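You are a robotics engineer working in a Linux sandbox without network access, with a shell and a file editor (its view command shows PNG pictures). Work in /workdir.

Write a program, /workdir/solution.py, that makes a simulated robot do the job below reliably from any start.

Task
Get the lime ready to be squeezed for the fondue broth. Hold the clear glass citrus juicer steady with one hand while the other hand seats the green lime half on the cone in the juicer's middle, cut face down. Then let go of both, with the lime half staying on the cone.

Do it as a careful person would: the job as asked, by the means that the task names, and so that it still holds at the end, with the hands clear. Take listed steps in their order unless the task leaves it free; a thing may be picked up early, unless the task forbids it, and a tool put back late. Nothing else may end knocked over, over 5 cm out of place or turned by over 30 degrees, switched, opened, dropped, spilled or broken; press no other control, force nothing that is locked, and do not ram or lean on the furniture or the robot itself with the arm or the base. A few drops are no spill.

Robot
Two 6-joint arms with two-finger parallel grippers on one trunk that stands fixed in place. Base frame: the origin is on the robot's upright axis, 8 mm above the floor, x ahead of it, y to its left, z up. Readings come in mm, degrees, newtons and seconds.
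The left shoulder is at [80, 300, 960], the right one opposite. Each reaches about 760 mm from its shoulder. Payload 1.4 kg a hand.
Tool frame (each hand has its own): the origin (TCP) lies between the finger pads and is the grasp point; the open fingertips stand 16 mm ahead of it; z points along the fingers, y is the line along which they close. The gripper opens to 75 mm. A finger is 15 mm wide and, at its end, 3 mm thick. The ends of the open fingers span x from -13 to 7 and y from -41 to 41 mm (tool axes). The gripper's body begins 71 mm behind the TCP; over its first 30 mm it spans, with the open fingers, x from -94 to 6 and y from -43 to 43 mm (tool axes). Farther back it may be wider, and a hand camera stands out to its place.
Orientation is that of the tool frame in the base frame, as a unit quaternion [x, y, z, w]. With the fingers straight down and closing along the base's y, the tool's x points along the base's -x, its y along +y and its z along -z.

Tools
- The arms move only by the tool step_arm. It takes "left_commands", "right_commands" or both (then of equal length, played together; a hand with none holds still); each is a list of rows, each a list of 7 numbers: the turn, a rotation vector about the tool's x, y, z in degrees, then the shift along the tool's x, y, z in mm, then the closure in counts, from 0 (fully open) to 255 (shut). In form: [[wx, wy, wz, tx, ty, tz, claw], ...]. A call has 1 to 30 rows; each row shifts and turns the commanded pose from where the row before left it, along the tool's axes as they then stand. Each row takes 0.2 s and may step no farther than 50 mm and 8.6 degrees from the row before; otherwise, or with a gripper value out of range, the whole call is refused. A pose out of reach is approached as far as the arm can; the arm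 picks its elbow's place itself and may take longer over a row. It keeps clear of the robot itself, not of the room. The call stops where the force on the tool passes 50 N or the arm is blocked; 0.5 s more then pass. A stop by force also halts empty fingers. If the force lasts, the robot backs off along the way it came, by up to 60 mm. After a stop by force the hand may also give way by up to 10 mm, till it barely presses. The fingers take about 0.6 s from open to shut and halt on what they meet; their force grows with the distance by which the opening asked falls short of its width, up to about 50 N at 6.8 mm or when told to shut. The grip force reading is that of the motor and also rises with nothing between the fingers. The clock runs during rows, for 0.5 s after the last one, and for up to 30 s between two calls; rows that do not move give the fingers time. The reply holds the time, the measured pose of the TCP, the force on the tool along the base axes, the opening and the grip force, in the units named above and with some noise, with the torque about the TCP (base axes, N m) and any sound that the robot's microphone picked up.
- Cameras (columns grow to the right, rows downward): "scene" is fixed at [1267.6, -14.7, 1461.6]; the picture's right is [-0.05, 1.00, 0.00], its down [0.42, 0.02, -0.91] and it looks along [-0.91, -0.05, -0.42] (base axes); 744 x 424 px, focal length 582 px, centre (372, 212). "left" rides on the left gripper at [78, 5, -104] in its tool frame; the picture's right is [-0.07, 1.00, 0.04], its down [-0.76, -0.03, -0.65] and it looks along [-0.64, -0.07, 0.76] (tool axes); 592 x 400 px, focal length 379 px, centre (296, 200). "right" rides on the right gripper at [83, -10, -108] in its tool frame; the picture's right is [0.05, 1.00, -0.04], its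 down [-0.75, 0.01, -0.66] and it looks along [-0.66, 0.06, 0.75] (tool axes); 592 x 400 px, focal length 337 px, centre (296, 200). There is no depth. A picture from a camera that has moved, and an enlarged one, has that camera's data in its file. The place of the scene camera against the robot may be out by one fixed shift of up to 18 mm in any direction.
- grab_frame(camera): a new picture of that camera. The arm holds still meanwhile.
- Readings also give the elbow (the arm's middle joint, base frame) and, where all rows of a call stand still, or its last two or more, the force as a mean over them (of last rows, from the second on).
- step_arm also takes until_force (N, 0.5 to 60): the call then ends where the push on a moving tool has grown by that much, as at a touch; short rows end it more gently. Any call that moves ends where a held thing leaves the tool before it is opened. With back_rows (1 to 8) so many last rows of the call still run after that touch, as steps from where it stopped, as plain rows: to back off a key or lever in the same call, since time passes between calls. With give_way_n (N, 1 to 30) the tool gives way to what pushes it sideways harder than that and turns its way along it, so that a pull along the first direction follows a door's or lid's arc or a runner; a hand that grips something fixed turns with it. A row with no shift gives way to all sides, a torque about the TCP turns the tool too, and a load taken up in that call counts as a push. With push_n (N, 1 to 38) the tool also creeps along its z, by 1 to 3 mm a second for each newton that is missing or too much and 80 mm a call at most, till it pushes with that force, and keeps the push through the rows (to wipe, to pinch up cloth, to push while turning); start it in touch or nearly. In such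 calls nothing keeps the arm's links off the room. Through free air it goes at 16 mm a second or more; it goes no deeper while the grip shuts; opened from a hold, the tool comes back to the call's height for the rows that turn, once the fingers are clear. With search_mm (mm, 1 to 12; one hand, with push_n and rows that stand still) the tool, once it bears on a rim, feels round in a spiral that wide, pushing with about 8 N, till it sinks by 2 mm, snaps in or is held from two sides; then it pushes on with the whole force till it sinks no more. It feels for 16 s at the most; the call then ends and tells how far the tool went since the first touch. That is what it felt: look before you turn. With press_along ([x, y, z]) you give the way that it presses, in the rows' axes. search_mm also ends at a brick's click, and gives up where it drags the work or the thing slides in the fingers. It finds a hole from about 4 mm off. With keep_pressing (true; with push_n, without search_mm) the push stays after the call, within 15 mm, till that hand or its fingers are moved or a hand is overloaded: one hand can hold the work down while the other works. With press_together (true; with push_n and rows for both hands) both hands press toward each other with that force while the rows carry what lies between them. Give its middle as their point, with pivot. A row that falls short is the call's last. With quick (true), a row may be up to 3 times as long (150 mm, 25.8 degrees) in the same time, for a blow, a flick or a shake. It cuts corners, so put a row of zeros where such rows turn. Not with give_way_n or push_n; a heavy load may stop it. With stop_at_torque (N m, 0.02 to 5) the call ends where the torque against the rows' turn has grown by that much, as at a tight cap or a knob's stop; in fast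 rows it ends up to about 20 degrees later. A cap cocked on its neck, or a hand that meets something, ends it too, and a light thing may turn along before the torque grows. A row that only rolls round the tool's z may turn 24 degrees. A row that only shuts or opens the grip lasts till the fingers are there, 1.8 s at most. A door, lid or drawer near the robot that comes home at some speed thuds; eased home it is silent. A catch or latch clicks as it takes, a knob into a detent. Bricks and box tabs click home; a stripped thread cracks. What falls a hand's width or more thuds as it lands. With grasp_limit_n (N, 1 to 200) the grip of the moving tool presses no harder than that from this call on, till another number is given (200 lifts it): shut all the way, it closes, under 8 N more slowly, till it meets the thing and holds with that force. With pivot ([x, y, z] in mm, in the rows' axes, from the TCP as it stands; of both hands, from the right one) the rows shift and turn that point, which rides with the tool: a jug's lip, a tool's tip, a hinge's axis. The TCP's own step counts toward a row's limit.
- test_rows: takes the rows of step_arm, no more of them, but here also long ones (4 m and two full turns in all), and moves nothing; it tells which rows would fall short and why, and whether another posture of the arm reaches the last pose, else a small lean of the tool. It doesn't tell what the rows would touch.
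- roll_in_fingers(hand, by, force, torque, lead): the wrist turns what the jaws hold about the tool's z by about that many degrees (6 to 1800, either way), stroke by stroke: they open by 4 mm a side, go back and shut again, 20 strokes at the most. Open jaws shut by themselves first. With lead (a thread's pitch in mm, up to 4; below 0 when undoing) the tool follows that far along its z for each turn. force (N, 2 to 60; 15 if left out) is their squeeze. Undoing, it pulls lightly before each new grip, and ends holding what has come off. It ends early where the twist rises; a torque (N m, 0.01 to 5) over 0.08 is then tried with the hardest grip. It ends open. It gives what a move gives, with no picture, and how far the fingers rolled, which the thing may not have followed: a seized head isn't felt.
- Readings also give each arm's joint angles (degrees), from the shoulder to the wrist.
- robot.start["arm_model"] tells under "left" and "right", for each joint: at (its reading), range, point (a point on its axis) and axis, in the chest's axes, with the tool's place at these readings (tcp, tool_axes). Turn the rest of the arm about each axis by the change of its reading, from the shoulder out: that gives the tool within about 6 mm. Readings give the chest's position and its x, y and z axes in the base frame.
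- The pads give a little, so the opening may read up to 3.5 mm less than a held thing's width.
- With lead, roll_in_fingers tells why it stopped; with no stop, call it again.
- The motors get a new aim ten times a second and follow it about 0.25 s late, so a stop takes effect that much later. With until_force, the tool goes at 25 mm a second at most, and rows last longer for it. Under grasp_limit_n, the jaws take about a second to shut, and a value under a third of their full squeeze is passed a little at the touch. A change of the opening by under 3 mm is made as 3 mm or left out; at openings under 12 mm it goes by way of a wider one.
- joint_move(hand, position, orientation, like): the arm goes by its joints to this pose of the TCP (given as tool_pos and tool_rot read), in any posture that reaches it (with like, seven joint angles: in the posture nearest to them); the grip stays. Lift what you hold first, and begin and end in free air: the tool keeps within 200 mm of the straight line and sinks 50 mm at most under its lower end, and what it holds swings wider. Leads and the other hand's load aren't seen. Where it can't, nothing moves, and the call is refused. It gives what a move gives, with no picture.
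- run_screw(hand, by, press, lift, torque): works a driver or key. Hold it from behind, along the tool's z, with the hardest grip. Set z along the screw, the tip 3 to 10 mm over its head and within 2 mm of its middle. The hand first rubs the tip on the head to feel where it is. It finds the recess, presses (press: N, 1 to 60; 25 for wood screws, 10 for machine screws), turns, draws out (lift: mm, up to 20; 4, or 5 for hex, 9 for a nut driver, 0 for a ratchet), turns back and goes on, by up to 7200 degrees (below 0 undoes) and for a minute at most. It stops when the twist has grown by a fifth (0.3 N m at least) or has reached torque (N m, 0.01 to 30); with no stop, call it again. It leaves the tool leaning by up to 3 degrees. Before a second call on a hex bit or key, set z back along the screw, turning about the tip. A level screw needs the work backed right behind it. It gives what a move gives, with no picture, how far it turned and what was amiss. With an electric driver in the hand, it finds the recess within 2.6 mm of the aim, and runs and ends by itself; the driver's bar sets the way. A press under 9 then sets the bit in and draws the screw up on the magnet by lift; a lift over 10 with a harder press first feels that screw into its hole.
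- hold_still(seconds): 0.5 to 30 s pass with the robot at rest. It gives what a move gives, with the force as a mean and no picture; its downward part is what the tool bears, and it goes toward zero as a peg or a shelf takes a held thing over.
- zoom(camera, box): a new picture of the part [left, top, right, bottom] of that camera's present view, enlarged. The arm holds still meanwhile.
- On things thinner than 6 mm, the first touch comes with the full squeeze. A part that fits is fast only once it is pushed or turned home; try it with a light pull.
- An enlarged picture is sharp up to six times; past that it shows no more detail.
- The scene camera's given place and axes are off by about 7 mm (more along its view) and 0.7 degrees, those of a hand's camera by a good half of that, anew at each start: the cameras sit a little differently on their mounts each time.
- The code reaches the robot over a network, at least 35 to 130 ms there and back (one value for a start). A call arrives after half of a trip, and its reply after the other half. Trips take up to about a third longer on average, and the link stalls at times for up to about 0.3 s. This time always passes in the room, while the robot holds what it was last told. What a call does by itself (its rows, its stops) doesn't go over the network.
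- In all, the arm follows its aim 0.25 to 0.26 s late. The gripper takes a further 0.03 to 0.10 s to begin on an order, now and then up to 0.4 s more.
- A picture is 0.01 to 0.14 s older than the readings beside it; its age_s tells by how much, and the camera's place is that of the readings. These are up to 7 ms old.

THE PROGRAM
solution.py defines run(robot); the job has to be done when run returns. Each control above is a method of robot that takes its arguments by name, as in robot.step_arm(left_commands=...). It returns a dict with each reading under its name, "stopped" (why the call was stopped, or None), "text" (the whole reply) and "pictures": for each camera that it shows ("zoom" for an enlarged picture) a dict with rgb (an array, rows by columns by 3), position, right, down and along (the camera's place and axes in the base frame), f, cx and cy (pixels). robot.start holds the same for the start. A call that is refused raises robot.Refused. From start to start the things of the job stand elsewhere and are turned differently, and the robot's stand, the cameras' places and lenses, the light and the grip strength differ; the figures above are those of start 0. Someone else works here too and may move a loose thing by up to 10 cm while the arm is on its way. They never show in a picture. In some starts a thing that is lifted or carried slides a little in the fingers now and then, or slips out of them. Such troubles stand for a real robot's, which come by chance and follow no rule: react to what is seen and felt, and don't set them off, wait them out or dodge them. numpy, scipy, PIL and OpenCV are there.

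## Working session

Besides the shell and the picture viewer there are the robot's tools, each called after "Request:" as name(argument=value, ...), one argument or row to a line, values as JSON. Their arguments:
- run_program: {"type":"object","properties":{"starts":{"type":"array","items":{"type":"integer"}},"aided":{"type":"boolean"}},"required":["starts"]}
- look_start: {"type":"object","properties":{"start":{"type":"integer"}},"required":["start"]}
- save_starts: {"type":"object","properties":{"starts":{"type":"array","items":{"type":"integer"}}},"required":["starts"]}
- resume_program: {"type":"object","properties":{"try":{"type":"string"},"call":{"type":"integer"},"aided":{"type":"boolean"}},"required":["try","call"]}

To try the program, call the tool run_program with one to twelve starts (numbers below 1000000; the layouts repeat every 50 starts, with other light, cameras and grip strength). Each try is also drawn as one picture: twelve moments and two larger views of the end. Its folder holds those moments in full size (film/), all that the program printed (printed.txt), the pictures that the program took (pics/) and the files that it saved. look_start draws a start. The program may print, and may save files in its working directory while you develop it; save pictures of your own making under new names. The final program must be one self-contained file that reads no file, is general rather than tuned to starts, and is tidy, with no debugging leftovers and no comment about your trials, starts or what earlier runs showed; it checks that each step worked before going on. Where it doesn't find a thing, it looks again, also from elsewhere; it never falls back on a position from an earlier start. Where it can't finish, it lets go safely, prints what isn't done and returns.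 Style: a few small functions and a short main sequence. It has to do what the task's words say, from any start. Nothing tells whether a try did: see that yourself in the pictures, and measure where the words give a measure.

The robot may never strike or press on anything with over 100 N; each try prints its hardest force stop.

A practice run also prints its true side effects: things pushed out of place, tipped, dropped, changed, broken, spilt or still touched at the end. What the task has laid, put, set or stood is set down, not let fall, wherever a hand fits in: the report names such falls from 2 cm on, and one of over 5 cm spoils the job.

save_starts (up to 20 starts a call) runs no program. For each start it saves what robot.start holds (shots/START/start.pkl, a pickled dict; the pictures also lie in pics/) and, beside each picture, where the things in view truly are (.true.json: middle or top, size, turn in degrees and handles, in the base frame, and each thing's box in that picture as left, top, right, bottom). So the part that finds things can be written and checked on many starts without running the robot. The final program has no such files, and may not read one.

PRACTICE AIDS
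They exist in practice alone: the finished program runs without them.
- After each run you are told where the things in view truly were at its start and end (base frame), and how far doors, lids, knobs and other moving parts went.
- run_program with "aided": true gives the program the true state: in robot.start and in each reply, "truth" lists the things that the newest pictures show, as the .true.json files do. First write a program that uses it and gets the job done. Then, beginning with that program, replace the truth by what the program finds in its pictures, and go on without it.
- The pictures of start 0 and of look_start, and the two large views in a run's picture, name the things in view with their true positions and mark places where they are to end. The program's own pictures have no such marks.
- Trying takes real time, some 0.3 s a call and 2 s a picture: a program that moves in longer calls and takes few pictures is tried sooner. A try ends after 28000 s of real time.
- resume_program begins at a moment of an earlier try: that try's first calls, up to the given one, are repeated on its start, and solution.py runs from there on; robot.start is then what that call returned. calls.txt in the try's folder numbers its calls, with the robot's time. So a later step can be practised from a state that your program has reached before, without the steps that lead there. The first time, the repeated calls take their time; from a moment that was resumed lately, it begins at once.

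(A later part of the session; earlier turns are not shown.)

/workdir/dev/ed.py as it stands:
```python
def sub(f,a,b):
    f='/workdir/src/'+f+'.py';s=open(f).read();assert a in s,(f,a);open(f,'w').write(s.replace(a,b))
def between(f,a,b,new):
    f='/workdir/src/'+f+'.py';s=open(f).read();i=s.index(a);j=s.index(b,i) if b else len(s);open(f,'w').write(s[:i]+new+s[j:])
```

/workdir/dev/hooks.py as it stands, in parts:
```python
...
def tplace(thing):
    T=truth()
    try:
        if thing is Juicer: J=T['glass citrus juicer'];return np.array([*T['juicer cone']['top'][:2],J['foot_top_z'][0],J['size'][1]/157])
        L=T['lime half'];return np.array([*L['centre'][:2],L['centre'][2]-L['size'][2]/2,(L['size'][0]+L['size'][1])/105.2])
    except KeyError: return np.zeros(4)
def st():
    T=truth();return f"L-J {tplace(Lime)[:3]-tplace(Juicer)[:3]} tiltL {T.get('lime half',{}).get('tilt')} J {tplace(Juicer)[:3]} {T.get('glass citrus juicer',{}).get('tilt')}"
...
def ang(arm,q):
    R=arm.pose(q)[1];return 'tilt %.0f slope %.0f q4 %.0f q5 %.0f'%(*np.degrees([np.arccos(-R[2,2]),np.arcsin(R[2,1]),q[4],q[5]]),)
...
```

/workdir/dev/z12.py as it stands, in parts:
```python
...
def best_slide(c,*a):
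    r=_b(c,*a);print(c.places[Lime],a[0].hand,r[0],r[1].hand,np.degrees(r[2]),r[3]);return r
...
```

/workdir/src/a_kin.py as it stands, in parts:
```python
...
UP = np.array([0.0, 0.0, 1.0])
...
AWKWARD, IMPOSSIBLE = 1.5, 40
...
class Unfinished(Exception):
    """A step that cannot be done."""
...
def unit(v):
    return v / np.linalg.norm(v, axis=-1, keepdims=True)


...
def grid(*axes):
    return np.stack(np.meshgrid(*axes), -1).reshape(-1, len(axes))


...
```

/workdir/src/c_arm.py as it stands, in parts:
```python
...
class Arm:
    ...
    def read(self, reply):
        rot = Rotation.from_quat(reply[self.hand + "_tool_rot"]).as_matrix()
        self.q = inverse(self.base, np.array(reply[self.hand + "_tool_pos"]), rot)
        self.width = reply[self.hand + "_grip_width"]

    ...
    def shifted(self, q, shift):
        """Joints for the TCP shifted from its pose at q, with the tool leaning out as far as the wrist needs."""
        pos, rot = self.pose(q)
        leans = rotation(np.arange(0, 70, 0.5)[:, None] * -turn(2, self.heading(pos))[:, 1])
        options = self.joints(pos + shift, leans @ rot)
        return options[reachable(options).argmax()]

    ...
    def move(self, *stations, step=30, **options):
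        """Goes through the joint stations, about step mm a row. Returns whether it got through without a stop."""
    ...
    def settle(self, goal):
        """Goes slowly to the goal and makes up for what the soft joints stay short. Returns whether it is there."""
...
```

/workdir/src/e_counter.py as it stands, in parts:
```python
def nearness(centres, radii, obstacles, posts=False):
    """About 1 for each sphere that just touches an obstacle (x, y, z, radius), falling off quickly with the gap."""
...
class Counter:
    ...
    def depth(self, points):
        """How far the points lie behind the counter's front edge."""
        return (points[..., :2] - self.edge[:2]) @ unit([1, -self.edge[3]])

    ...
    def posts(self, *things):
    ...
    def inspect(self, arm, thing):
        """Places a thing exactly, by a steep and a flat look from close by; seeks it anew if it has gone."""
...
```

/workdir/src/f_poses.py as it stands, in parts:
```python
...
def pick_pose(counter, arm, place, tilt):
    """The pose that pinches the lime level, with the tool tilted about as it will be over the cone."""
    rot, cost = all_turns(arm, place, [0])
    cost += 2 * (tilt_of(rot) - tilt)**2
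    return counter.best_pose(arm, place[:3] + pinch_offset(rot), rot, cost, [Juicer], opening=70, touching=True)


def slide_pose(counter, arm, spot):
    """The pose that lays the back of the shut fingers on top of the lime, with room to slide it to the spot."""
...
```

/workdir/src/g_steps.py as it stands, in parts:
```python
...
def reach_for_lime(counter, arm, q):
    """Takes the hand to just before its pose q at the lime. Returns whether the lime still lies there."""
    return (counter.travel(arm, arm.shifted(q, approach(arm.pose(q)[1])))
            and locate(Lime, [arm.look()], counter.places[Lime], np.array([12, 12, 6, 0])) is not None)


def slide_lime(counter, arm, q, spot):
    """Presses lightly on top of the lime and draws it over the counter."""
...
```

```bash
cd /workdir && cat src/f_poses.py src/g_steps.py
```

```text
# Choosing poses


def tool_turns(arm, point, angles):
    """Tool axes for rows of (swing off the arm's heading to the point, tilt from straight down, roll) in degrees."""
    swing, tilt, roll = np.radians(angles).T
    return turn(2, arm.heading(point) + swing) @ turn(1, np.pi - tilt) @ turn(2, roll)


def all_turns(arm, point, rolls=range(-110, 111, 5)):
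    """Every way to turn the tool at the point, and a small cost for bending the wrist."""
    angles = grid(np.arange(-70, 71, 10), np.arange(0, 89, 2), rolls)
    return tool_turns(arm, point, angles), ((angles - [0, 38, 0])**2 / np.square([110, 80, 220])).sum(1)


def tilt_of(rot):
    return np.arccos(np.clip(-rot[..., 2, 2], -1, 1))


def approach(rot):
    """From a working pose to where the hand waits before it."""
    return 28 * UP - 28 * rot[..., 2]


def pinch_offset(rot):
    """From the middle of the lime's cut face to the TCP that pinches it as low down as it can."""
    return UP * (abs(rot[..., 2, :]) @ [[4], [26], [16]]) - rot[..., 2] * [4, 4, 0]


def pick_pose(counter, arm, place, tilt):
    """The pose that pinches the lime level, with the tool tilted about as it will be over the cone."""
    rot, cost = all_turns(arm, place, [0])
    cost += 2 * (tilt_of(rot) - tilt)**2
    return counter.best_pose(arm, place[:3] + pinch_offset(rot), rot, cost, [Juicer], opening=70, touching=True)


def slide_pose(counter, arm, spot):
    """The pose that lays the back of the shut fingers on top of the lime, with room to slide it to the spot."""
    place = counter.places[Lime]
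    rot, cost = all_turns(arm, place, [-110, -100, -90, -80, -70, 70, 80, 90, 100, 110])
    cost = cost / 2 + (tilt_of(rot) - 1.2)**2 + abs(rot[:, 2, 0])
    pos = np.broadcast_to(place[:3] + place[3] * Lime.radii * UP, rot.shape[:2])
    shifts = np.linspace(0, spot - place[:3], 5)[1:]
    return counter.best_pose(arm, pos, rot, cost, [Juicer], shifts=shifts, opening=0, touching=True)


def put_pose(counter, arm, point, face, axis):
    """The pose that has the lime's cut face level on the point; its face's middle and its axis are in tool axes."""
    rot, cost = all_turns(arm, point)
    cost += np.interp(rot[:, 2] @ axis, [0.88, 1], [3, 0], left=np.inf)
    pos = point + 10 * UP - rot @ (face + 10 * axis)
    return counter.best_pose(arm, pos, rot, cost, [], opening=65, touching=True)


def rim_pose(counter, arm, seat):
    """The pose that pinches the juicer's flared wall most squarely, clear of its handle and the other arm's 'seat'."""
    place = counter.places[Juicer]
    rot, cost = all_turns(arm, place)
    skews = np.radians([-16, -8, 0, 8, 16, 164, 172, 180, 188, 196])
    outward = unit((rot[:, :, 1] * [1, 1, 0] + 1e-9) @ turn(2, skews))
    flare = np.arcsin(-rot[:, 2, 1]) * np.sign(np.cos(skews))[:, None]
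    cost = cost + 12 * np.sin(skews)[:, None]**2 + 30 * (flare - Juicer.flare)**2
    by_handle = outward @ counter.handle_side()
    cost += np.interp(by_handle, [0.7, 0.85, 0.96, 1], [0, 1.5, 1.5, 1])
    radius = Juicer.rim_radius + np.interp(by_handle, [0.9, 0.97], [0, 9])
    pos = place[:3] + place[3] * (radius[..., None] * outward + 21 * UP)
    pos += UP * (abs(rot[:, 2]) @ [[4], [6], [16]]) - rot[:, :, 2] * [4, 4, 0]
    pos, rot, cost = pos[cost < 5], rot[np.nonzero(cost < 5)[1]], cost[cost < 5]
    cost += nearness(*arm.spheres(arm.joints(pos, rot), 14), arm.other.obstacle(seat, 66))
    return counter.best_pose(arm, pos, rot, cost, [Lime], opening=RIM_OPENING - 10, touching=True)


def seat_point(counter):
    place = counter.places[Juicer]
    return place[:3] + place[3] * Juicer.seat_height * UP


def usual_seat_pose(counter, arm):
    rot = turn(1, np.radians(180 - 42))
    return put_pose(counter, arm, seat_point(counter), -pinch_offset(rot) @ rot, UP @ rot)


def seating_cost(counter, arm):
    seat, seating = usual_seat_pose(counter, arm)
    picking = pick_pose(counter, arm, counter.places[Lime], tilt_of(arm.pose(seat)[1]))[1]
    return seating + rim_pose(counter, arm.other, seat)[1] + min(picking, 1) + 0.5 * reaches_across(counter, arm)


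def reaches_across(counter, arm):
    """Whether the arm, at the lime, is in the other arm's way to the juicer."""
    return (counter.places[Lime] - counter.places[Juicer])[1] * SIDE[arm.hand] < 100


def best_slide(counter, seater, tilt, arms):
    """The cheapest way to slide the lime straight to a spot where the seater can pick it up: cost, arm, pose, spot."""
    lime = counter.places[Lime]
    shifts = grid(np.arange(-210, 51, 20), np.arange(-210, 211, 20), 0)
    spots, ways = lime[:3] + shifts, lime[:3] + np.linspace(14 * unit(shifts), shifts, 8, axis=1)
    cost = nearness(ways, 32, counter.posts(Juicer), posts=True) + np.exp((45 - counter.depth(spots)) / 5)
    cost += np.linalg.norm(shifts, axis=1) / 250 + np.maximum(np.linalg.norm(spots - seater.base, axis=1) - 610, 0) / 50
    few = np.argsort(cost)[:60]
    cost = cost[few] + [min(pick_pose(counter, seater, np.r_[spot, lime[3]], tilt)[1], 3 * AWKWARD) for spot in spots[few]]
    slides = []
    for i in np.argsort(cost)[:10]:
        for arm in arms:
            q, sliding = slide_pose(counter, arm, spots[few[i]])
            slides.append((cost[i] + sliding, arm, q, spots[few[i]]))
    return min(slides, key=lambda slide: slide[0])


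# The steps


def let_go(arm):
    away = 45 * UP if arm.holding is Juicer else approach(arm.pose()[1])
    arm.opening = min(arm.width + 24, 75)
    arm.move(*[arm.aim] * 4)
    arm.holding = None
    arm.move(arm.shifted(arm.q, away), step=8)


def hold_juicer(counter, arm, seat):
    """Pinches the juicer's rim, clear of the other arm's joints 'seat', so lightly that the juice isn't stirred."""
    for _ in range(4):
        counter.inspect(arm, Juicer)
        q, cost = rim_pose(counter, arm, seat)
        if cost > IMPOSSIBLE:
            break
        arm.opening = RIM_OPENING
        if not counter.travel(arm, arm.shifted(q, 45 * UP)):
            continue
        arm.holding = Juicer
        arm.settle(arm.shifted(q, 22 * UP))
        if arm.settle(q):
            arm.shut(RIM_FORCE)
            lifted = arm.pose()[0][2] - arm.pose(q)[0][2]
            if lifted > 4:
                arm.move(arm.shifted(arm.q, -(lifted + 9) * UP), step=3)
            if 2 < arm.width < 40:
                return
        let_go(arm)
    raise Unfinished("the juicer can't be held")


def reach_for_lime(counter, arm, q):
    """Takes the hand to just before its pose q at the lime. Returns whether the lime still lies there."""
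    return (counter.travel(arm, arm.shifted(q, approach(arm.pose(q)[1])))
            and locate(Lime, [arm.look()], counter.places[Lime], np.array([12, 12, 6, 0])) is not None)


def slide_lime(counter, arm, q, spot):
    """Presses lightly on top of the lime and draws it over the counter."""
    arm.opening = 0
    if reach_for_lime(counter, arm, q):
        if arm.settle(arm.shifted(q, 14 * UP)):
            shifts = np.linspace(0, spot - counter.places[Lime][:3], 10) - 20 * UP
            arm.move(*[arm.shifted(q, shift) for shift in (shifts[0], *shifts)], step=5)
            counter.places[Lime][:3] = spot
        arm.move(arm.shifted(arm.q, 45 * UP), step=8)


def grip_lime(counter, arm, q):
    """Grips the lime and notes how it sits in the hand. Returns whether the grip is full."""
    place, arm.opening = counter.places[Lime], 75
    if not reach_for_lime(counter, arm, q):
        return False
    arm.settle(arm.shifted(q, 8 * UP))
    arm.move(arm.shifted(arm.aim, -12 * UP), step=4)
    arm.shut(LIME_FORCE)
    pos, rot = arm.pose()
    arm.holding, arm.load = Lime, (((place[:3] - pos) @ rot) * [1, 0, 1], UP @ rot)
    return 0.83 < arm.width / (2 * place[3] * Lime.radii[0]) < 1.1


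def lift_lime(arm):
    return arm.move(arm.shifted(arm.q, 28 * UP), step=6) and has_lime(arm)


def has_lime(arm):
    return arm.holding is Lime and 28 < arm.width < 58


def make_way(counter, arm, seat):
    """Carries the lime to the arm's own side of the juicer. Returns whether it got there."""
    shifts = grid([0, -50], SIDE[arm.hand] * np.array([0, 70, 130]), [50, 110, 190])
    stations = np.array([arm.shifted(seat, shift) for shift in shifts])
    cost = counter.crowding(arm, stations, [Juicer]) + abs(shifts) @ [1, -2, 1] / 300
    return lift_lime(arm) and counter.travel(arm, stations[cost.argmin()]) and has_lime(arm)


def lower_lime(arm, q):
    """Lowers the lime till it bears. Returns whether it got down to its place at q."""
    if not arm.settle(arm.shifted(q, 28 * UP)):
        return False
    arm.settle(arm.shifted(q, 14 * UP))
    arm.move(arm.shifted(arm.aim, -20 * UP), step=4)
    return arm.pose()[0][2] - arm.pose(q)[0][2] < 12


def set_lime_down(counter, arm, point):
    q = put_pose(counter, arm, point, *arm.load)[0]
    if counter.travel(arm, arm.shifted(q, 30 * UP)) and lower_lime(arm, q):
        counter.places[Lime][:3] = point
    let_go(arm)


def seat_lime(counter, arm, seat, juicer):
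    """Has the other hand hold the juicer, seen by this arm at 'juicer', and puts the gripped lime on its cone."""
    across = reaches_across(counter, arm)
    if across and not make_way(counter, arm, seat):
        return
    hold_juicer(counter, arm.other, seat)
    if np.linalg.norm(counter.places[Juicer] - juicer) < 25 and (across or lift_lime(arm)):
        counter.places[Juicer] = juicer
        q = put_pose(counter, arm, seat_point(counter), *arm.load)[0]
        if counter.travel(arm, arm.shifted(q, 46 * UP)) and has_lime(arm) and lower_lime(arm, q):
            counter.places[Lime][:3] = seat_point(counter)
            let_go(arm)
    withdraw(counter, arm.other)


def release(counter, arm):
    """Lets go of what the hand holds, setting the lime back down first."""
    if has_lime(arm):
        set_lime_down(counter, arm, counter.places[Lime][:3])
    elif arm.holding:
        let_go(arm)


def withdraw(counter, arm):
    release(counter, arm)
    counter.travel(arm, parked(arm))


def seated(counter):
    """Whether the lime is on the cone rather than on the counter."""
    offset = counter.places[Lime][:3] - seat_point(counter)
    if np.hypot(*offset[:2]) < 15 and abs(offset[2]) < 13:
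        return True
    if np.hypot(*offset[:2]) < Juicer.rim_radius:
        raise Unfinished("it lies beside the cone, in the juicer's dish")
    return False


def move_lime(counter):
    """Takes the lime one step on: onto the cone, or first to a handier spot. Returns whether it is on the cone."""
    costs = {arm: seating_cost(counter, arm) for arm in counter.arms}
    seater = min(costs, key=costs.get)
    if costs[seater] > IMPOSSIBLE:
        raise Unfinished("the two hands can't both reach the juicer")
    seat = usual_seat_pose(counter, seater)[0]
    tilt = tilt_of(seater.pose(seat)[1])
    picking = pick_pose(counter, seater, counter.places[Lime], tilt)[1]
    sliding, arm = best_slide(counter, seater, tilt, counter.arms)[:2] if picking > AWKWARD else (np.inf, seater)
    if min(picking, sliding) > IMPOSSIBLE:
        raise Unfinished("neither hand can reach it")
    if sliding < picking:
        counter.inspect(arm, Lime)
        cost, *slide = best_slide(counter, seater, tilt, [arm])
        if cost < sliding + 3 * AWKWARD:
            slide_lime(counter, *slide)
    else:
        arm, juicer = seater, counter.inspect(seater, Juicer)
        q, cost = pick_pose(counter, arm, counter.inspect(arm, Lime), tilt)
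        if cost < picking + 3 * AWKWARD and grip_lime(counter, arm, q):
            seat_lime(counter, arm, seat, juicer)
        release(counter, arm)
    counter.inspect(arm, Lime)
    withdraw(counter, arm)
    return seated(counter)


def run(robot):
    left, right = arms = [Arm(robot, hand) for hand in SIDE]
    left.other, right.other, counter = right, left, None
    try:
        for arm in arms:
            raise_arm(arm)
        counter = Counter(robot, arms)
        if not any(move_lime(counter) for _ in range(8)):
            raise Unfinished("it couldn't be got there")
        print("The lime half sits on the cone.")
    except (Unfinished, robot.Refused) as trouble:
        print("Not done: the lime half isn't seated on the cone:", trouble)
    for arm in sorted(arms, key=has_lime) if counter else ():
        withdraw(counter, arm)
```

```bash
cd /workdir && cat dev/build.sh dev/ed.py dev/dry2.py dev/dry.py dev/hooks.py dev/rec.py dev/sum.py
```

```text
#!/bin/sh
# usage: dev/build.sh [final | extra files before hooks]
cd /workdir
if [ "$1" = final ]; then cat src/[a-z]_*.py > solution.py; else cat src/[a-z]_*.py dev/rec.py "$@" dev/hooks.py > solution.py; fi
python3 -m py_compile solution.py
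def sub(f,a,b):
    f='/workdir/src/'+f+'.py';s=open(f).read();assert a in s,(f,a);open(f,'w').write(s.replace(a,b))
def between(f,a,b,new):
    f='/workdir/src/'+f+'.py';s=open(f).read();i=s.index(a);j=s.index(b,i) if b else len(s);open(f,'w').write(s[:i]+new+s[j:])
"""planning dry run on cached surveys: dry2.py [seed] runs...  (kinematic robot, perfect sight; seed>0 moves the lime first)"""
exec(open('/workdir/dev/y6.py').read().split("if __name")[0])
class Fake:
    class Refused(Exception): pass
    def step_arm(s,**kw):
        h='left' if 'left_commands' in kw else 'right';rows=np.array(kw[h+'_commands']);a=s.arms[h=='right'];assert len(rows)<=30 and np.linalg.norm(rows[:,:3],axis=1).max()<8.6 and np.linalg.norm(rows[:,3:6],axis=1).max()<50
        p=np.array(s.state[h+'_tool_pos']);R=Rotation.from_quat(s.state[h+'_tool_rot']);Q=[a.q]
        for r in rows: p=p+R.apply(r[3:6]);R=R*Rotation.from_rotvec(r[:3],degrees=True);Q.append(inverse(a.base,p,R.as_matrix()))
        Q=np.array(Q);P=a.pose(Q)[0];w=(255-r[6])/3.4;w0=s.state[h+'_grip_width'];rot=a.pose(Q[-1])[1];d=f'{h[0]} t{np.degrees(tilt_of(rot)):.0f}'
        if w==0:
            w=w0 if w0 in(47,6,0) else 47 if np.linalg.norm(P[0]-s.L[:3])<30 else 6 if np.linalg.norm(P[0]-s.J[:3])<90 and P[0,2]<s.J[2]+50 else 0
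            if w==47: s.L[:3]+=P[-1]-P[0]
            if w!=w0 and w: s.ev.append(f'PICK {d}' if w==47 else f'RIM {d} s{np.degrees(np.arcsin(rot[2,1])):.0f} h{np.degrees(np.arccos(unit((P[0]-s.J[:3])[:2])@s.c.handle_side()[:2])):.0f}')
            on=P[:,2]<s.L[2]+25
            if w==0 and on.sum()>3 and np.hypot(*(P[on][0]-s.L[:3])[:2])<12: s.L[:2]+=(P[on][-1]-P[on][0])[:2];s.ev.append(f'SLIDE {d} {(P[on][-1]-P[on][0])[:2].round()}') if np.ptp(P[:,:2],axis=0).max()>5 else 0
        elif w0==47: s.L[:3]=s.J[:3]+30*UP if np.linalg.norm((s.L-s.J)[:2])<15 else [*s.L[:2],s.J[2]];s.ev.append(f'PUT {d} s{np.degrees(np.arcsin(rot[2,1])):.0f}')
        c,r=a.spheres(Q,w)
        def gap(O,post):
            v=c[:,:,None]-O[:,:3]
            if post: v[...,2]=np.maximum(v[...,2],0)
            return np.linalg.norm(v,axis=-1)-r[:,None]-O[:,3]
        for k,g in dict(clutter=gap(s.c.clutter,1).min(),arm=gap(a.other.obstacle(),0).min(),juicer=gap(s.c.posts(Juicer)[len(s.c.clutter):],1)[:,5:].min(),top=np.where(s.c.depth(c)>-15,c[...,2]-r-s.J[2],99)[:,5:].min()).items():
            if g<(1 if k=='top' else 2): s.ev.append(f'!{k}{g:.0f}')
        s.state={**s.state,h+'_tool_pos':p,h+'_tool_rot':R.as_quat(),h+'_grip_width':w};return s.state
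    def grab_frame(s,camera): return PIC
PIC=pickle.load(open('shots/0/start.pkl','rb'));real=locate;seed=int(sys.argv[1])
runs=sys.argv[2:] or sorted({f[10:-4]:f[6:-4] for f in sorted(glob.glob('dev/S/*.pkl'))}.values())
for run in runs:
    A,P,J,L=calviews(run);R=Fake();R.J,R.L,R.ev,R.state=J.copy(),L.copy(),[],dict(stopped=None,text='');R.arms=[a[0] for a in A]
    for a,o in zip(R.arms,R.arms[::-1]):
        a.robot,a.other,a.aim=R,o,survey_stations(a)[-1];p,r=forward(a.base,a.aim)[3:];R.state.update({a.hand+'_tool_pos':p,a.hand+'_tool_rot':Rotation.from_matrix(r).as_quat(),a.hand+'_grip_width':0});a.read(R.state)
    survey=lambda a:(A[a.hand=='right'][1],P[int(a.hand=='right')::2]);locate=real;c=R.c=Counter(R,R.arms)
    g=np.random.default_rng(seed+int(J[0]))
    for _ in range(999*(seed>0)):
        n=L[:3]+turn(2,g.uniform(0,7))[:,0]*g.uniform(60,110)
        if c.depth(n)>45 and nearness(n[None],35,c.posts(Juicer),True)<.5: R.L[:3]=n;break
    L0=R.L[:2].copy()
    def locate(thing,views,guess,reach,*a): p=(R.J if thing is Juicer else R.L).copy();return p if (abs(p-guess)[:3]<reach[:3]+3).all() else None
    t=time.process_time()
    try: ok=any(R.ev.append('|') or move_lime(c) for _ in range(8))
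    except Unfinished as e: ok=e
    print(run[9:],J[:2].round(),L0.round(),*[e for e,f in zip(R.ev,['']+R.ev) if e!=f or e=='|'],ok,'%.0fs'%(time.process_time()-t),flush=True)
"""dry run of solution.py (dev build): recorded survey, then a kinematic fake robot with perfect sight"""
import os,sys,pickle,runpy
os.makedirs('/tmp/dry',exist_ok=True);os.chdir('/tmp/dry')
exec(open('/workdir/dev/replay.py').read())
src=open('/workdir/solution.py').read();G={'__name__':'<run_path>'}
i=src.find('\nimport pickle\n');i=len(src) if i<0 else i
exec(compile(src[:i],'solution.py','exec'),G)
class Fake(Replay):
    class Refused(Exception): pass
    state=None
    def step_arm(s,**kw):
        if s.n<24: s.state=dict(super().step_arm(**kw));return s.state
        h='left' if 'left_commands' in kw else 'right';rows=np.array(kw[h+'_commands']);assert len(rows)<=30 and np.linalg.norm(rows[:,:3],axis=1).max()<8.6 and np.linalg.norm(rows[:,3:6],axis=1).max()<50
        p0=p=np.array(s.state[h+'_tool_pos']);R=Rotation.from_quat(s.state[h+'_tool_rot'])
        for r in rows: p=p+R.apply(r[3:6]);R=R*Rotation.from_rotvec(r[:3],degrees=True)
        w=(255-r[6])/3.4;w0=s.state[h+'_grip_width']
        if w==0:
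            w=w0 if w0 in(47,6) else 47 if np.linalg.norm(p0-s.L[:3])<50 else 6 if np.linalg.norm(p0-s.J[:3])<100 and p0[2]<s.J[2]+60 else 0
            if w==47: s.L[:3]+=p-p0
        elif w0==47: s.L[:3]=s.J[:3]+30*UP if np.linalg.norm((s.L-s.J)[:2])<40 else [*s.L[:2],s.z0]
        s.state={**s.state,h+'_tool_pos':p,h+'_tool_rot':R.as_quat(),h+'_grip_width':w};return s.state
    def grab_frame(s,camera):
        if s.n<24: return super().grab_frame(camera)
        s.n+=1;return s.start
    def zoom(s,**k): return {}
R=Fake(sys.argv[1] if sys.argv[1:] else '009_start1');real=G['locate']
def fake(thing,views,guess,reach,*a):
    if R.n<=24: return real(thing,views,guess,reach,*a)
    p=(R.J if thing is G['Juicer'] else R.L).copy();return p if (abs(p-guess)[:3]<reach[:3]+3).all() else None
G['locate']=fake;exec(compile(src[i:],'hooks','exec'),G);t=time.process_time();G['run'](R);print('cpu',time.process_time()-t)

import time,traceback
TR={};ROB=[]
def truth():
    for c in ROB[0].calls[-3:]:
        for t in c[2].get('truth',[]): TR[t['name']]=t
    return TR
def tplace(thing):
    T=truth()
    try:
        if thing is Juicer: J=T['glass citrus juicer'];return np.array([*T['juicer cone']['top'][:2],J['foot_top_z'][0],J['size'][1]/157])
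        L=T['lime half'];return np.array([*L['centre'][:2],L['centre'][2]-L['size'][2]/2,(L['size'][0]+L['size'][1])/105.2])
    except KeyError: return np.zeros(4)
def st():
    T=truth();return f"L-J {tplace(Lime)[:3]-tplace(Juicer)[:3]} tiltL {T.get('lime half',{}).get('tilt')} J {tplace(Juicer)[:3]} {T.get('glass citrus juicer',{}).get('tilt')}"
def hook(owner,name,after):
    get=(lambda:owner[name]) if isinstance(owner,dict) else (lambda:getattr(owner,name));f=get()
    def g(*a,**k):
        r=f(*a,**k);m=after(r,*a,**k)
        if m: log(len(ROB[0].calls)-1,name,m)
        return r
    owner.__setitem__(name,g) if isinstance(owner,dict) else setattr(owner,name,g)
def ang(arm,q):
    R=arm.pose(q)[1];return 'tilt %.0f slope %.0f q4 %.0f q5 %.0f'%(*np.degrees([np.arccos(-R[2,2]),np.arcsin(R[2,1]),q[4],q[5]]),)
G=globals()
hook(G,'locate',lambda r,thing,views,guess,reach,*a:f'{thing.__name__} {len(views)} reach {reach[0]} '+('None' if r is None else f"{'%.2f'%agreement(thing,views,r[None],thing.rough)[0]} {r*[1,1,1,100]}"+('' if thing in(Fingers,Edge) else f' err {(r-tplace(thing))*[1,1,1,100]}')))
hook(G,'survey',lambda r,arm:f'{arm.hand} {np.degrees(arm.offsets)} {len(r[1])}')
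for n in('pick_pose','put_pose','rim_pose'): hook(G,n,lambda r,c,arm,*a,**k:not any(f.name=='best_slide' for f in traceback.extract_stack()) and f'{arm.hand} cost {r[1]:.2f} {ang(arm,r[0])}')
hook(G,'best_slide',lambda r,c,*a:f'{r[1].hand} cost {r[0]:.2f} {c.places[Lime][:2]} -> {r[3][:2]} {ang(r[1],r[2])}')
hook(G,'slide_lime',lambda r,c,arm,q,spot:f'err {tplace(Lime)[:3]-spot} {st()}')
hook(G,'seating_cost',lambda r,c,arm:f'{arm.hand} {r:.2f}')
hook(Counter,'sight',lambda r,c,thing,v:r and thing is Juicer and TR and 'handle err %.0f'%((np.degrees(Handle.bearings[c.handle.argmax()])-TR.get('glass citrus juicer',{}).get('yaw',0)+90)%360-180))
hook(G,'let_go',lambda r,arm,*a:f'{arm.hand} {st()}')
hook(Counter,'__init__',lambda r,c,*a:f'z {c.z} true {tplace(Juicer)[2]} posts {len(c.clutter)} tall {(c.clutter[:,3]>10).sum()}')
hook(Arm,'settle',lambda r,arm,q,*a:f'{arm.hand} err {arm.pose()[0]-arm.pose(q)[0]} {st()}')
hook(Arm,'shut',lambda r,arm,*a,**k:f'{arm.hand} w {arm.width} tcp-L {arm.pose()[0]-tplace(Lime)[:3]} {st()}')
hook(Arm,'look',lambda r,arm:truth() and None)
def snap(p,r=150):
    if len(ROB)<2: ROB.append(ROB[0].start['pictures'].get('scene') or ROB[0].grab_frame(camera='scene')['pictures']['scene'])
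    c=ROB[1];d=np.array(p)-c['position'];z=d@c['along'];u=c['cx']+c['f']*(d@c['right'])/z;v=c['cy']+c['f']*(d@c['down'])/z
    a=min(372,r*c['f']/z);b=a*424/744;u=np.clip(u,a,744-a);v=np.clip(v,b,424-b)
    return ROB[0].zoom(camera='scene',box=[round(float(x),1) for x in (u-a,v-b,u+a,v+b)])
_let_go=let_go
def let_go(arm,*a):
    snap(arm.pose()[0]+15*UP);log(len(ROB[0].calls)-1,'before open',arm.hand,'w',arm.width,ROB[0].calls[-2][2].get(arm.hand+'_grip_force'),'aim-pose',arm.pose(arm.aim)[0]-arm.pose()[0],st());_let_go(arm,*a)
hook(Arm,'shut',lambda r,arm,*a:snap(arm.pose()[0]+15*UP) and None)
_run=run
def run(robot):
    ROB.append(Rec(robot));truth()
    try: _run(ROB[0])
    except Exception: log(traceback.format_exc());print('CRASH')
    finally: ROB[0].save()
LOC=[]
hook(G,'locate',lambda r,thing,views,guess,reach,*a:thing in(Juicer,Lime) and LOC.append((len(ROB[0].calls)-1,thing.__name__,[v.__dict__ for v in views],np.array(guess),reach,r,tplace(thing),dict(TR))))
hook(Counter,'__init__',lambda r,c,*a:pickle.dump(({k:(list(v.values()) if k=='places' else v) for k,v in c.__dict__.items() if k not in('robot','arms')},[{**{k:v for k,v in a.__dict__.items() if k not in('robot','other')},'camera':{**a.camera.__dict__,'rgb':0,'grey':0}} for a in c.arms]),open('counter.pkl','wb')))
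hook(Rec,'save',lambda r,*a:pickle.dump(LOC,open('loc.pkl','wb')))

import pickle
LOG = open('log.txt', 'w')
def log(*a): print(*a, file=LOG, flush=True)
np.set_printoptions(precision=1, suppress=True, linewidth=170)
class Rec:
    def __init__(s, robot):
        s.robot, s.start, s.Refused, s.calls = robot, robot.start, robot.Refused, [('start', {}, robot.start)]
    def __getattr__(s, name):
        def f(**kw):
            r = getattr(s.robot, name)(**kw); s.calls.append((name, kw, r))
            extra = {k: v for k, v in r.items() if isinstance(v, str) and k != 'text' and 'times' not in k and k != 'taken'}
            if extra: log('   !!', len(s.calls) - 1, name, extra)
            return r
        return f
    def save(s): pickle.dump(s.calls, open('calls.pkl', 'wb'))
"""short digest of runs: sum.py 018 [starts]"""
import sys,glob,re
for d in sorted(glob.glob(f'/workdir/runs/{sys.argv[1]}_*')):
    if sys.argv[2:] and d.split('start')[1] not in sys.argv[2:]: continue
    o=[];pose=''
    for l in open(d+'/log.txt'):
        w=l.split();f=lambda k:','.join('%.0f'%float(x) for x in re.search(k+r' \[(.*?)\]',l)[1].split()[:3])
        if len(w)<2: continue
        if w[0]=='!!' or 'Error' in l: o.append(l.strip()[:70])
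        elif w[1]=='locate' and (w[2]!='Fingers' or 'None' in l):
            if 'None' not in l and max(abs(int(x)) for x in f('err').split(','))<(7 if w[3]=='2' else 13): continue
            o.append(f'{w[2][0]}{w[3]}'+(f'@{w[0]} None' if 'None' in l else f'({w[6][1:]}) {f("err")}'))
        elif w[1].endswith('_pose'): pose=f'{w[2][0]} c{w[4]} t{w[6]} s{w[8]}';pp=pose if w[1]=='put_pose' else pp
        elif w[1]=='shut': o.append(f'\n  SHUT@{w[0]} {pose} w{w[4]} '+(f'tcp-L {f("tcp-L")} at {f("L-J")}' if max(abs(int(x)) for x in f('tcp-L').split(','))<60 else f'Jt{w[-1]}'))
        elif w[1]=='handy_spot': o.append(l.strip())
        elif w[1]=='settle':
            if max(abs(int(x)) for x in f('err').split(','))>3: o.append(f'settle@{w[0]} {f("err")}')
            if max(abs(int(x)) for x in f('L-J').split(',')[:2])<40: o.append('over '+f('L-J')+' t'+w[w.index('tiltL')+1])
        elif w[1]=='before': o.append(f'OPEN@{w[0]} '+(pp+' '+f('L-J') if float(w[5])>38 else 'w'+w[5]+' F'+w[6])+f' Jt{w[-1]}')
    print('==',d.split('/')[-1],'; '.join(o).replace('-0','0'))
```

```bash
cd /workdir && cat > /tmp/e.py <<'EOF'
exec(open('dev/ed.py').read())
sub('f_poses','''def slide_pose(counter, arm, spot):
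    """The pose that lays the back of the shut fingers on top of the lime, with room to slide it to the spot."""''','''def slide_pose(counter, arm, shift):
    """The pose that lays the back of the shut fingers on top of the lime, with room to slide it by the shift."""''')
sub('f_poses','''    shifts = np.linspace(0, spot - place[:3], 5)[1:]
''','''    shifts = np.linspace(0, shift, 5)[1:]
''')
between('f_poses','def best_slide',None,'''def best_slide(counter, seater, tilt):
    """The cheapest way to slide the lime straight to where the seater can pick it up: its cost, arm and shift."""
    lime = counter.places[Lime][:3]
    shifts = grid(np.arange(-210, 51, 20), np.arange(-210, 211, 20), 0)
    spots, ways = lime + shifts, lime + np.linspace(14 * unit(shifts), shifts, 8, axis=1)
    cost = nearness(ways, 32, counter.posts(Juicer), posts=True) + np.linalg.norm(shifts, axis=1) / 250
    cost += np.exp((45 - counter.depth(spots)) / 5)
    cost += np.maximum(np.linalg.norm(spots - seater.base, axis=1) - 610, 0) / 50
    few = np.argsort(cost)[:60]
    cost = cost[few] + [min(pick_pose(counter, seater, spot, tilt)[1], 3 * AWKWARD) for spot in spots[few]]
    slides = [(cost[i] + slide_pose(counter, arm, shifts[few[i]])[1], arm, shifts[few[i]])
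              for i in np.argsort(cost)[:10] for arm in counter.arms]
    return min(slides, key=lambda slide: slide[0])
''')
between('g_steps','def slide_lime','def grip_lime','''def slide_lime(counter, arm, q, shift):
    """Presses lightly on top of the lime and draws it over the counter."""
    arm.opening = 0
    if reach_for_lime(counter, arm, q):
        if arm.settle(arm.shifted(q, 14 * UP)):
            way = np.linspace(0, shift, 10) - 20 * UP
            arm.move(*[arm.shifted(q, point) for point in (way[0], *way)], step=5)
            counter.places[Lime][:3] += shift
        arm.move(arm.shifted(arm.q, 45 * UP), step=8)


''')
between('g_steps','    sliding, arm = best_slide','    else:\n        arm, juicer','''    sliding, arm, shift = best_slide(counter, seater, tilt) if picking > AWKWARD else (np.inf, seater, None)
    if min(picking, sliding) > IMPOSSIBLE:
        raise Unfinished("neither hand can reach it")
    if sliding < picking:
        moved = np.linalg.norm(counter.places[Lime] - counter.inspect(arm, Lime))
        q, cost = slide_pose(counter, arm, shift)
        if moved < 25 and cost < sliding + AWKWARD:
            slide_lime(counter, arm, q, shift)
''')
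s=open('dev/hooks.py').read()
s=s.replace("{c.places[Lime][:2]} -> {r[3][:2]} {ang(r[1],r[2])}')","{c.places[Lime][:2]} by {r[2][:2]}')")
s=s.replace("lambda r,c,arm,q,spot:f'err {tplace(Lime)[:3]-spot} {st()}'","lambda r,c,arm,q,shift:f'{arm.hand} {ang(arm,q)} by {shift[:2]} err {(tplace(Lime)-c.places[Lime])[:3]} {st()}'")
open('dev/hooks.py','w').write(s)
s=open('dev/sum.py').read()
s=s.replace("elif w[1]=='handy_spot': o.append(l.strip())","""elif w[1]=='best_slide': o.append('plan '+' '.join(w[2:]))
        elif w[1]=='slide_lime': o.append('\\n  SLIDE@'+w[0]+' '+' '.join(w[2:w.index('L-J')]))
        elif w[1]=='sight' and abs(int(w[-1]))>20: o.append('handle '+w[-1])""")
open('dev/sum.py','w').write(s)
EOF
python3 /tmp/e.py && dev/build.sh && export OMP_NUM_THREADS=1 && ls dev/S && (python3 dev/dry2.py 0 009_start14 & python3 dev/dry.py; wait); tail -30 /tmp/dry/log.txt
```

```text
009_start1.pkl
009_start13.pkl
009_start14.pkl
009_start19.pkl
009_start22.pkl
009_start24.pkl
009_start27.pkl
009_start33.pkl
009_start4.pkl
009_start6.pkl
010_start0.pkl
010_start25.pkl
010_start34.pkl
012_start0.pkl
012_start1.pkl
012_start2.pkl
012_start25.pkl
018_start0.pkl
018_start10.pkl
018_start3.pkl
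018_start4.pkl
018_start5.pkl
018_start7.pkl
020_start11.pkl
020_start12.pkl
020_start13.pkl
020_start15.pkl
020_start16.pkl
020_start17.pkl
020_start3.pkl
020_start7.pkl
022_start19.pkl
022_start22.pkl
022_start23.pkl
022_start26.pkl
022_start27.pkl
022_start6.pkl
022_start8.pkl
022_start9.pkl
The lime half sits on the cone.
cpu 29.098622993
14 [627. 119.] [789. -48.] | | !clutter-5 SLIDE r t80 [-89.  -4.] !clutter-5 !top-16 SLIDE r t80 [-122.   -6.] !top-16 !top-2 | PICK l t44 RIM r t58 s25 h8 PUT l t44 s-0 True 29s
76 pick_pose left cost 0.00 tilt 42 slope 0 q4 2 q5 0
76 rim_pose right cost 0.23 tilt 54 slope 20 q4 16 q5 12
76 seating_cost left 0.73
76 put_pose right cost 0.41 tilt 52 slope -0 q4 -1 q5 -0
76 pick_pose right cost 0.03 tilt 46 slope -0 q4 -1 q5 -1
76 rim_pose left cost 0.08 tilt 42 slope -20 q4 -25 q5 3
76 seating_cost right 0.52
76 put_pose right cost 0.41 tilt 52 slope -0 q4 -1 q5 -0
76 pick_pose right cost 0.03 tilt 46 slope -0 q4 -1 q5 -1
82 locate Juicer 2 reach 40.0 -0.01 [444. 211. 977. 100.] err [0. 0. 0. 0.]
82 sight handle err -1
88 locate Lime 2 reach 40.0 0.00 [539. -20. 977. 100.] err [ 0.   0.   0.  -0.8]
88 pick_pose right cost 0.05 tilt 46 slope -0 q4 -1 q5 -1
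91 locate Lime 1 reach 12 0.00 [539. -20. 977. 100.] err [ 0.   0.   0.  -0.8]
93 settle right err [-0.4 -0.4 -1. ] L-J [  95. -231.    0.] tiltL 0 J [444. 211. 977.] 0
95 shut right w 47 tcp-L [-2.9 -1.9  9. ] L-J [  95. -231.    0.] tiltL 0 J [444. 211. 977.] 0
102 locate Juicer 2 reach 40.0 0.01 [444. 211. 977. 100.] err [0. 0. 0. 0.]
102 sight handle err -1
102 rim_pose left cost 0.08 tilt 42 slope -20 q4 -25 q5 3
105 settle left err [-0.1  0.5  0.2] L-J [  95. -231.    0.] tiltL 0 J [444. 211. 977.] 0
107 settle left err [-0.1  0.5  0.2] L-J [  95. -231.    0.] tiltL 0 J [444. 211. 977.] 0
108 shut left w 6 tcp-L [-85.8 299.5  37.4] L-J [  95. -231.    0.] tiltL 0 J [444. 211. 977.] 0
110 put_pose right cost 0.22 tilt 52 slope -0 q4 9 q5 -8
117 settle right err [-1.2 -1.5 -1.1] L-J [  95. -231.    0.] tiltL 0 J [444. 211. 977.] 0
123 settle right err [-1.4 -1.8 -1.2] L-J [  95. -231.    0.] tiltL 0 J [444. 211. 977.] 0
125 before open right w 47 37.9 aim-pose [1.7 2.  5.8] L-J [  95. -231.    0.] tiltL 0 J [444. 211. 977.] 0
127 let_go right L-J [  95. -231.    0.] tiltL 0 J [444. 211. 977.] 0
128 before open left w 6 41.5 aim-pose [ 0.4 -2.5 -1.1] L-J [  95. -231.    0.] tiltL 0 J [444. 211. 977.] 0
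130 let_go left L-J [  95. -231.    0.] tiltL 0 J [444. 211. 977.] 0
137 locate Lime 2 reach 40.0 0.00 [ 444.  211. 1007.  100.] err [-95.  231.   30.   -0.8]
```

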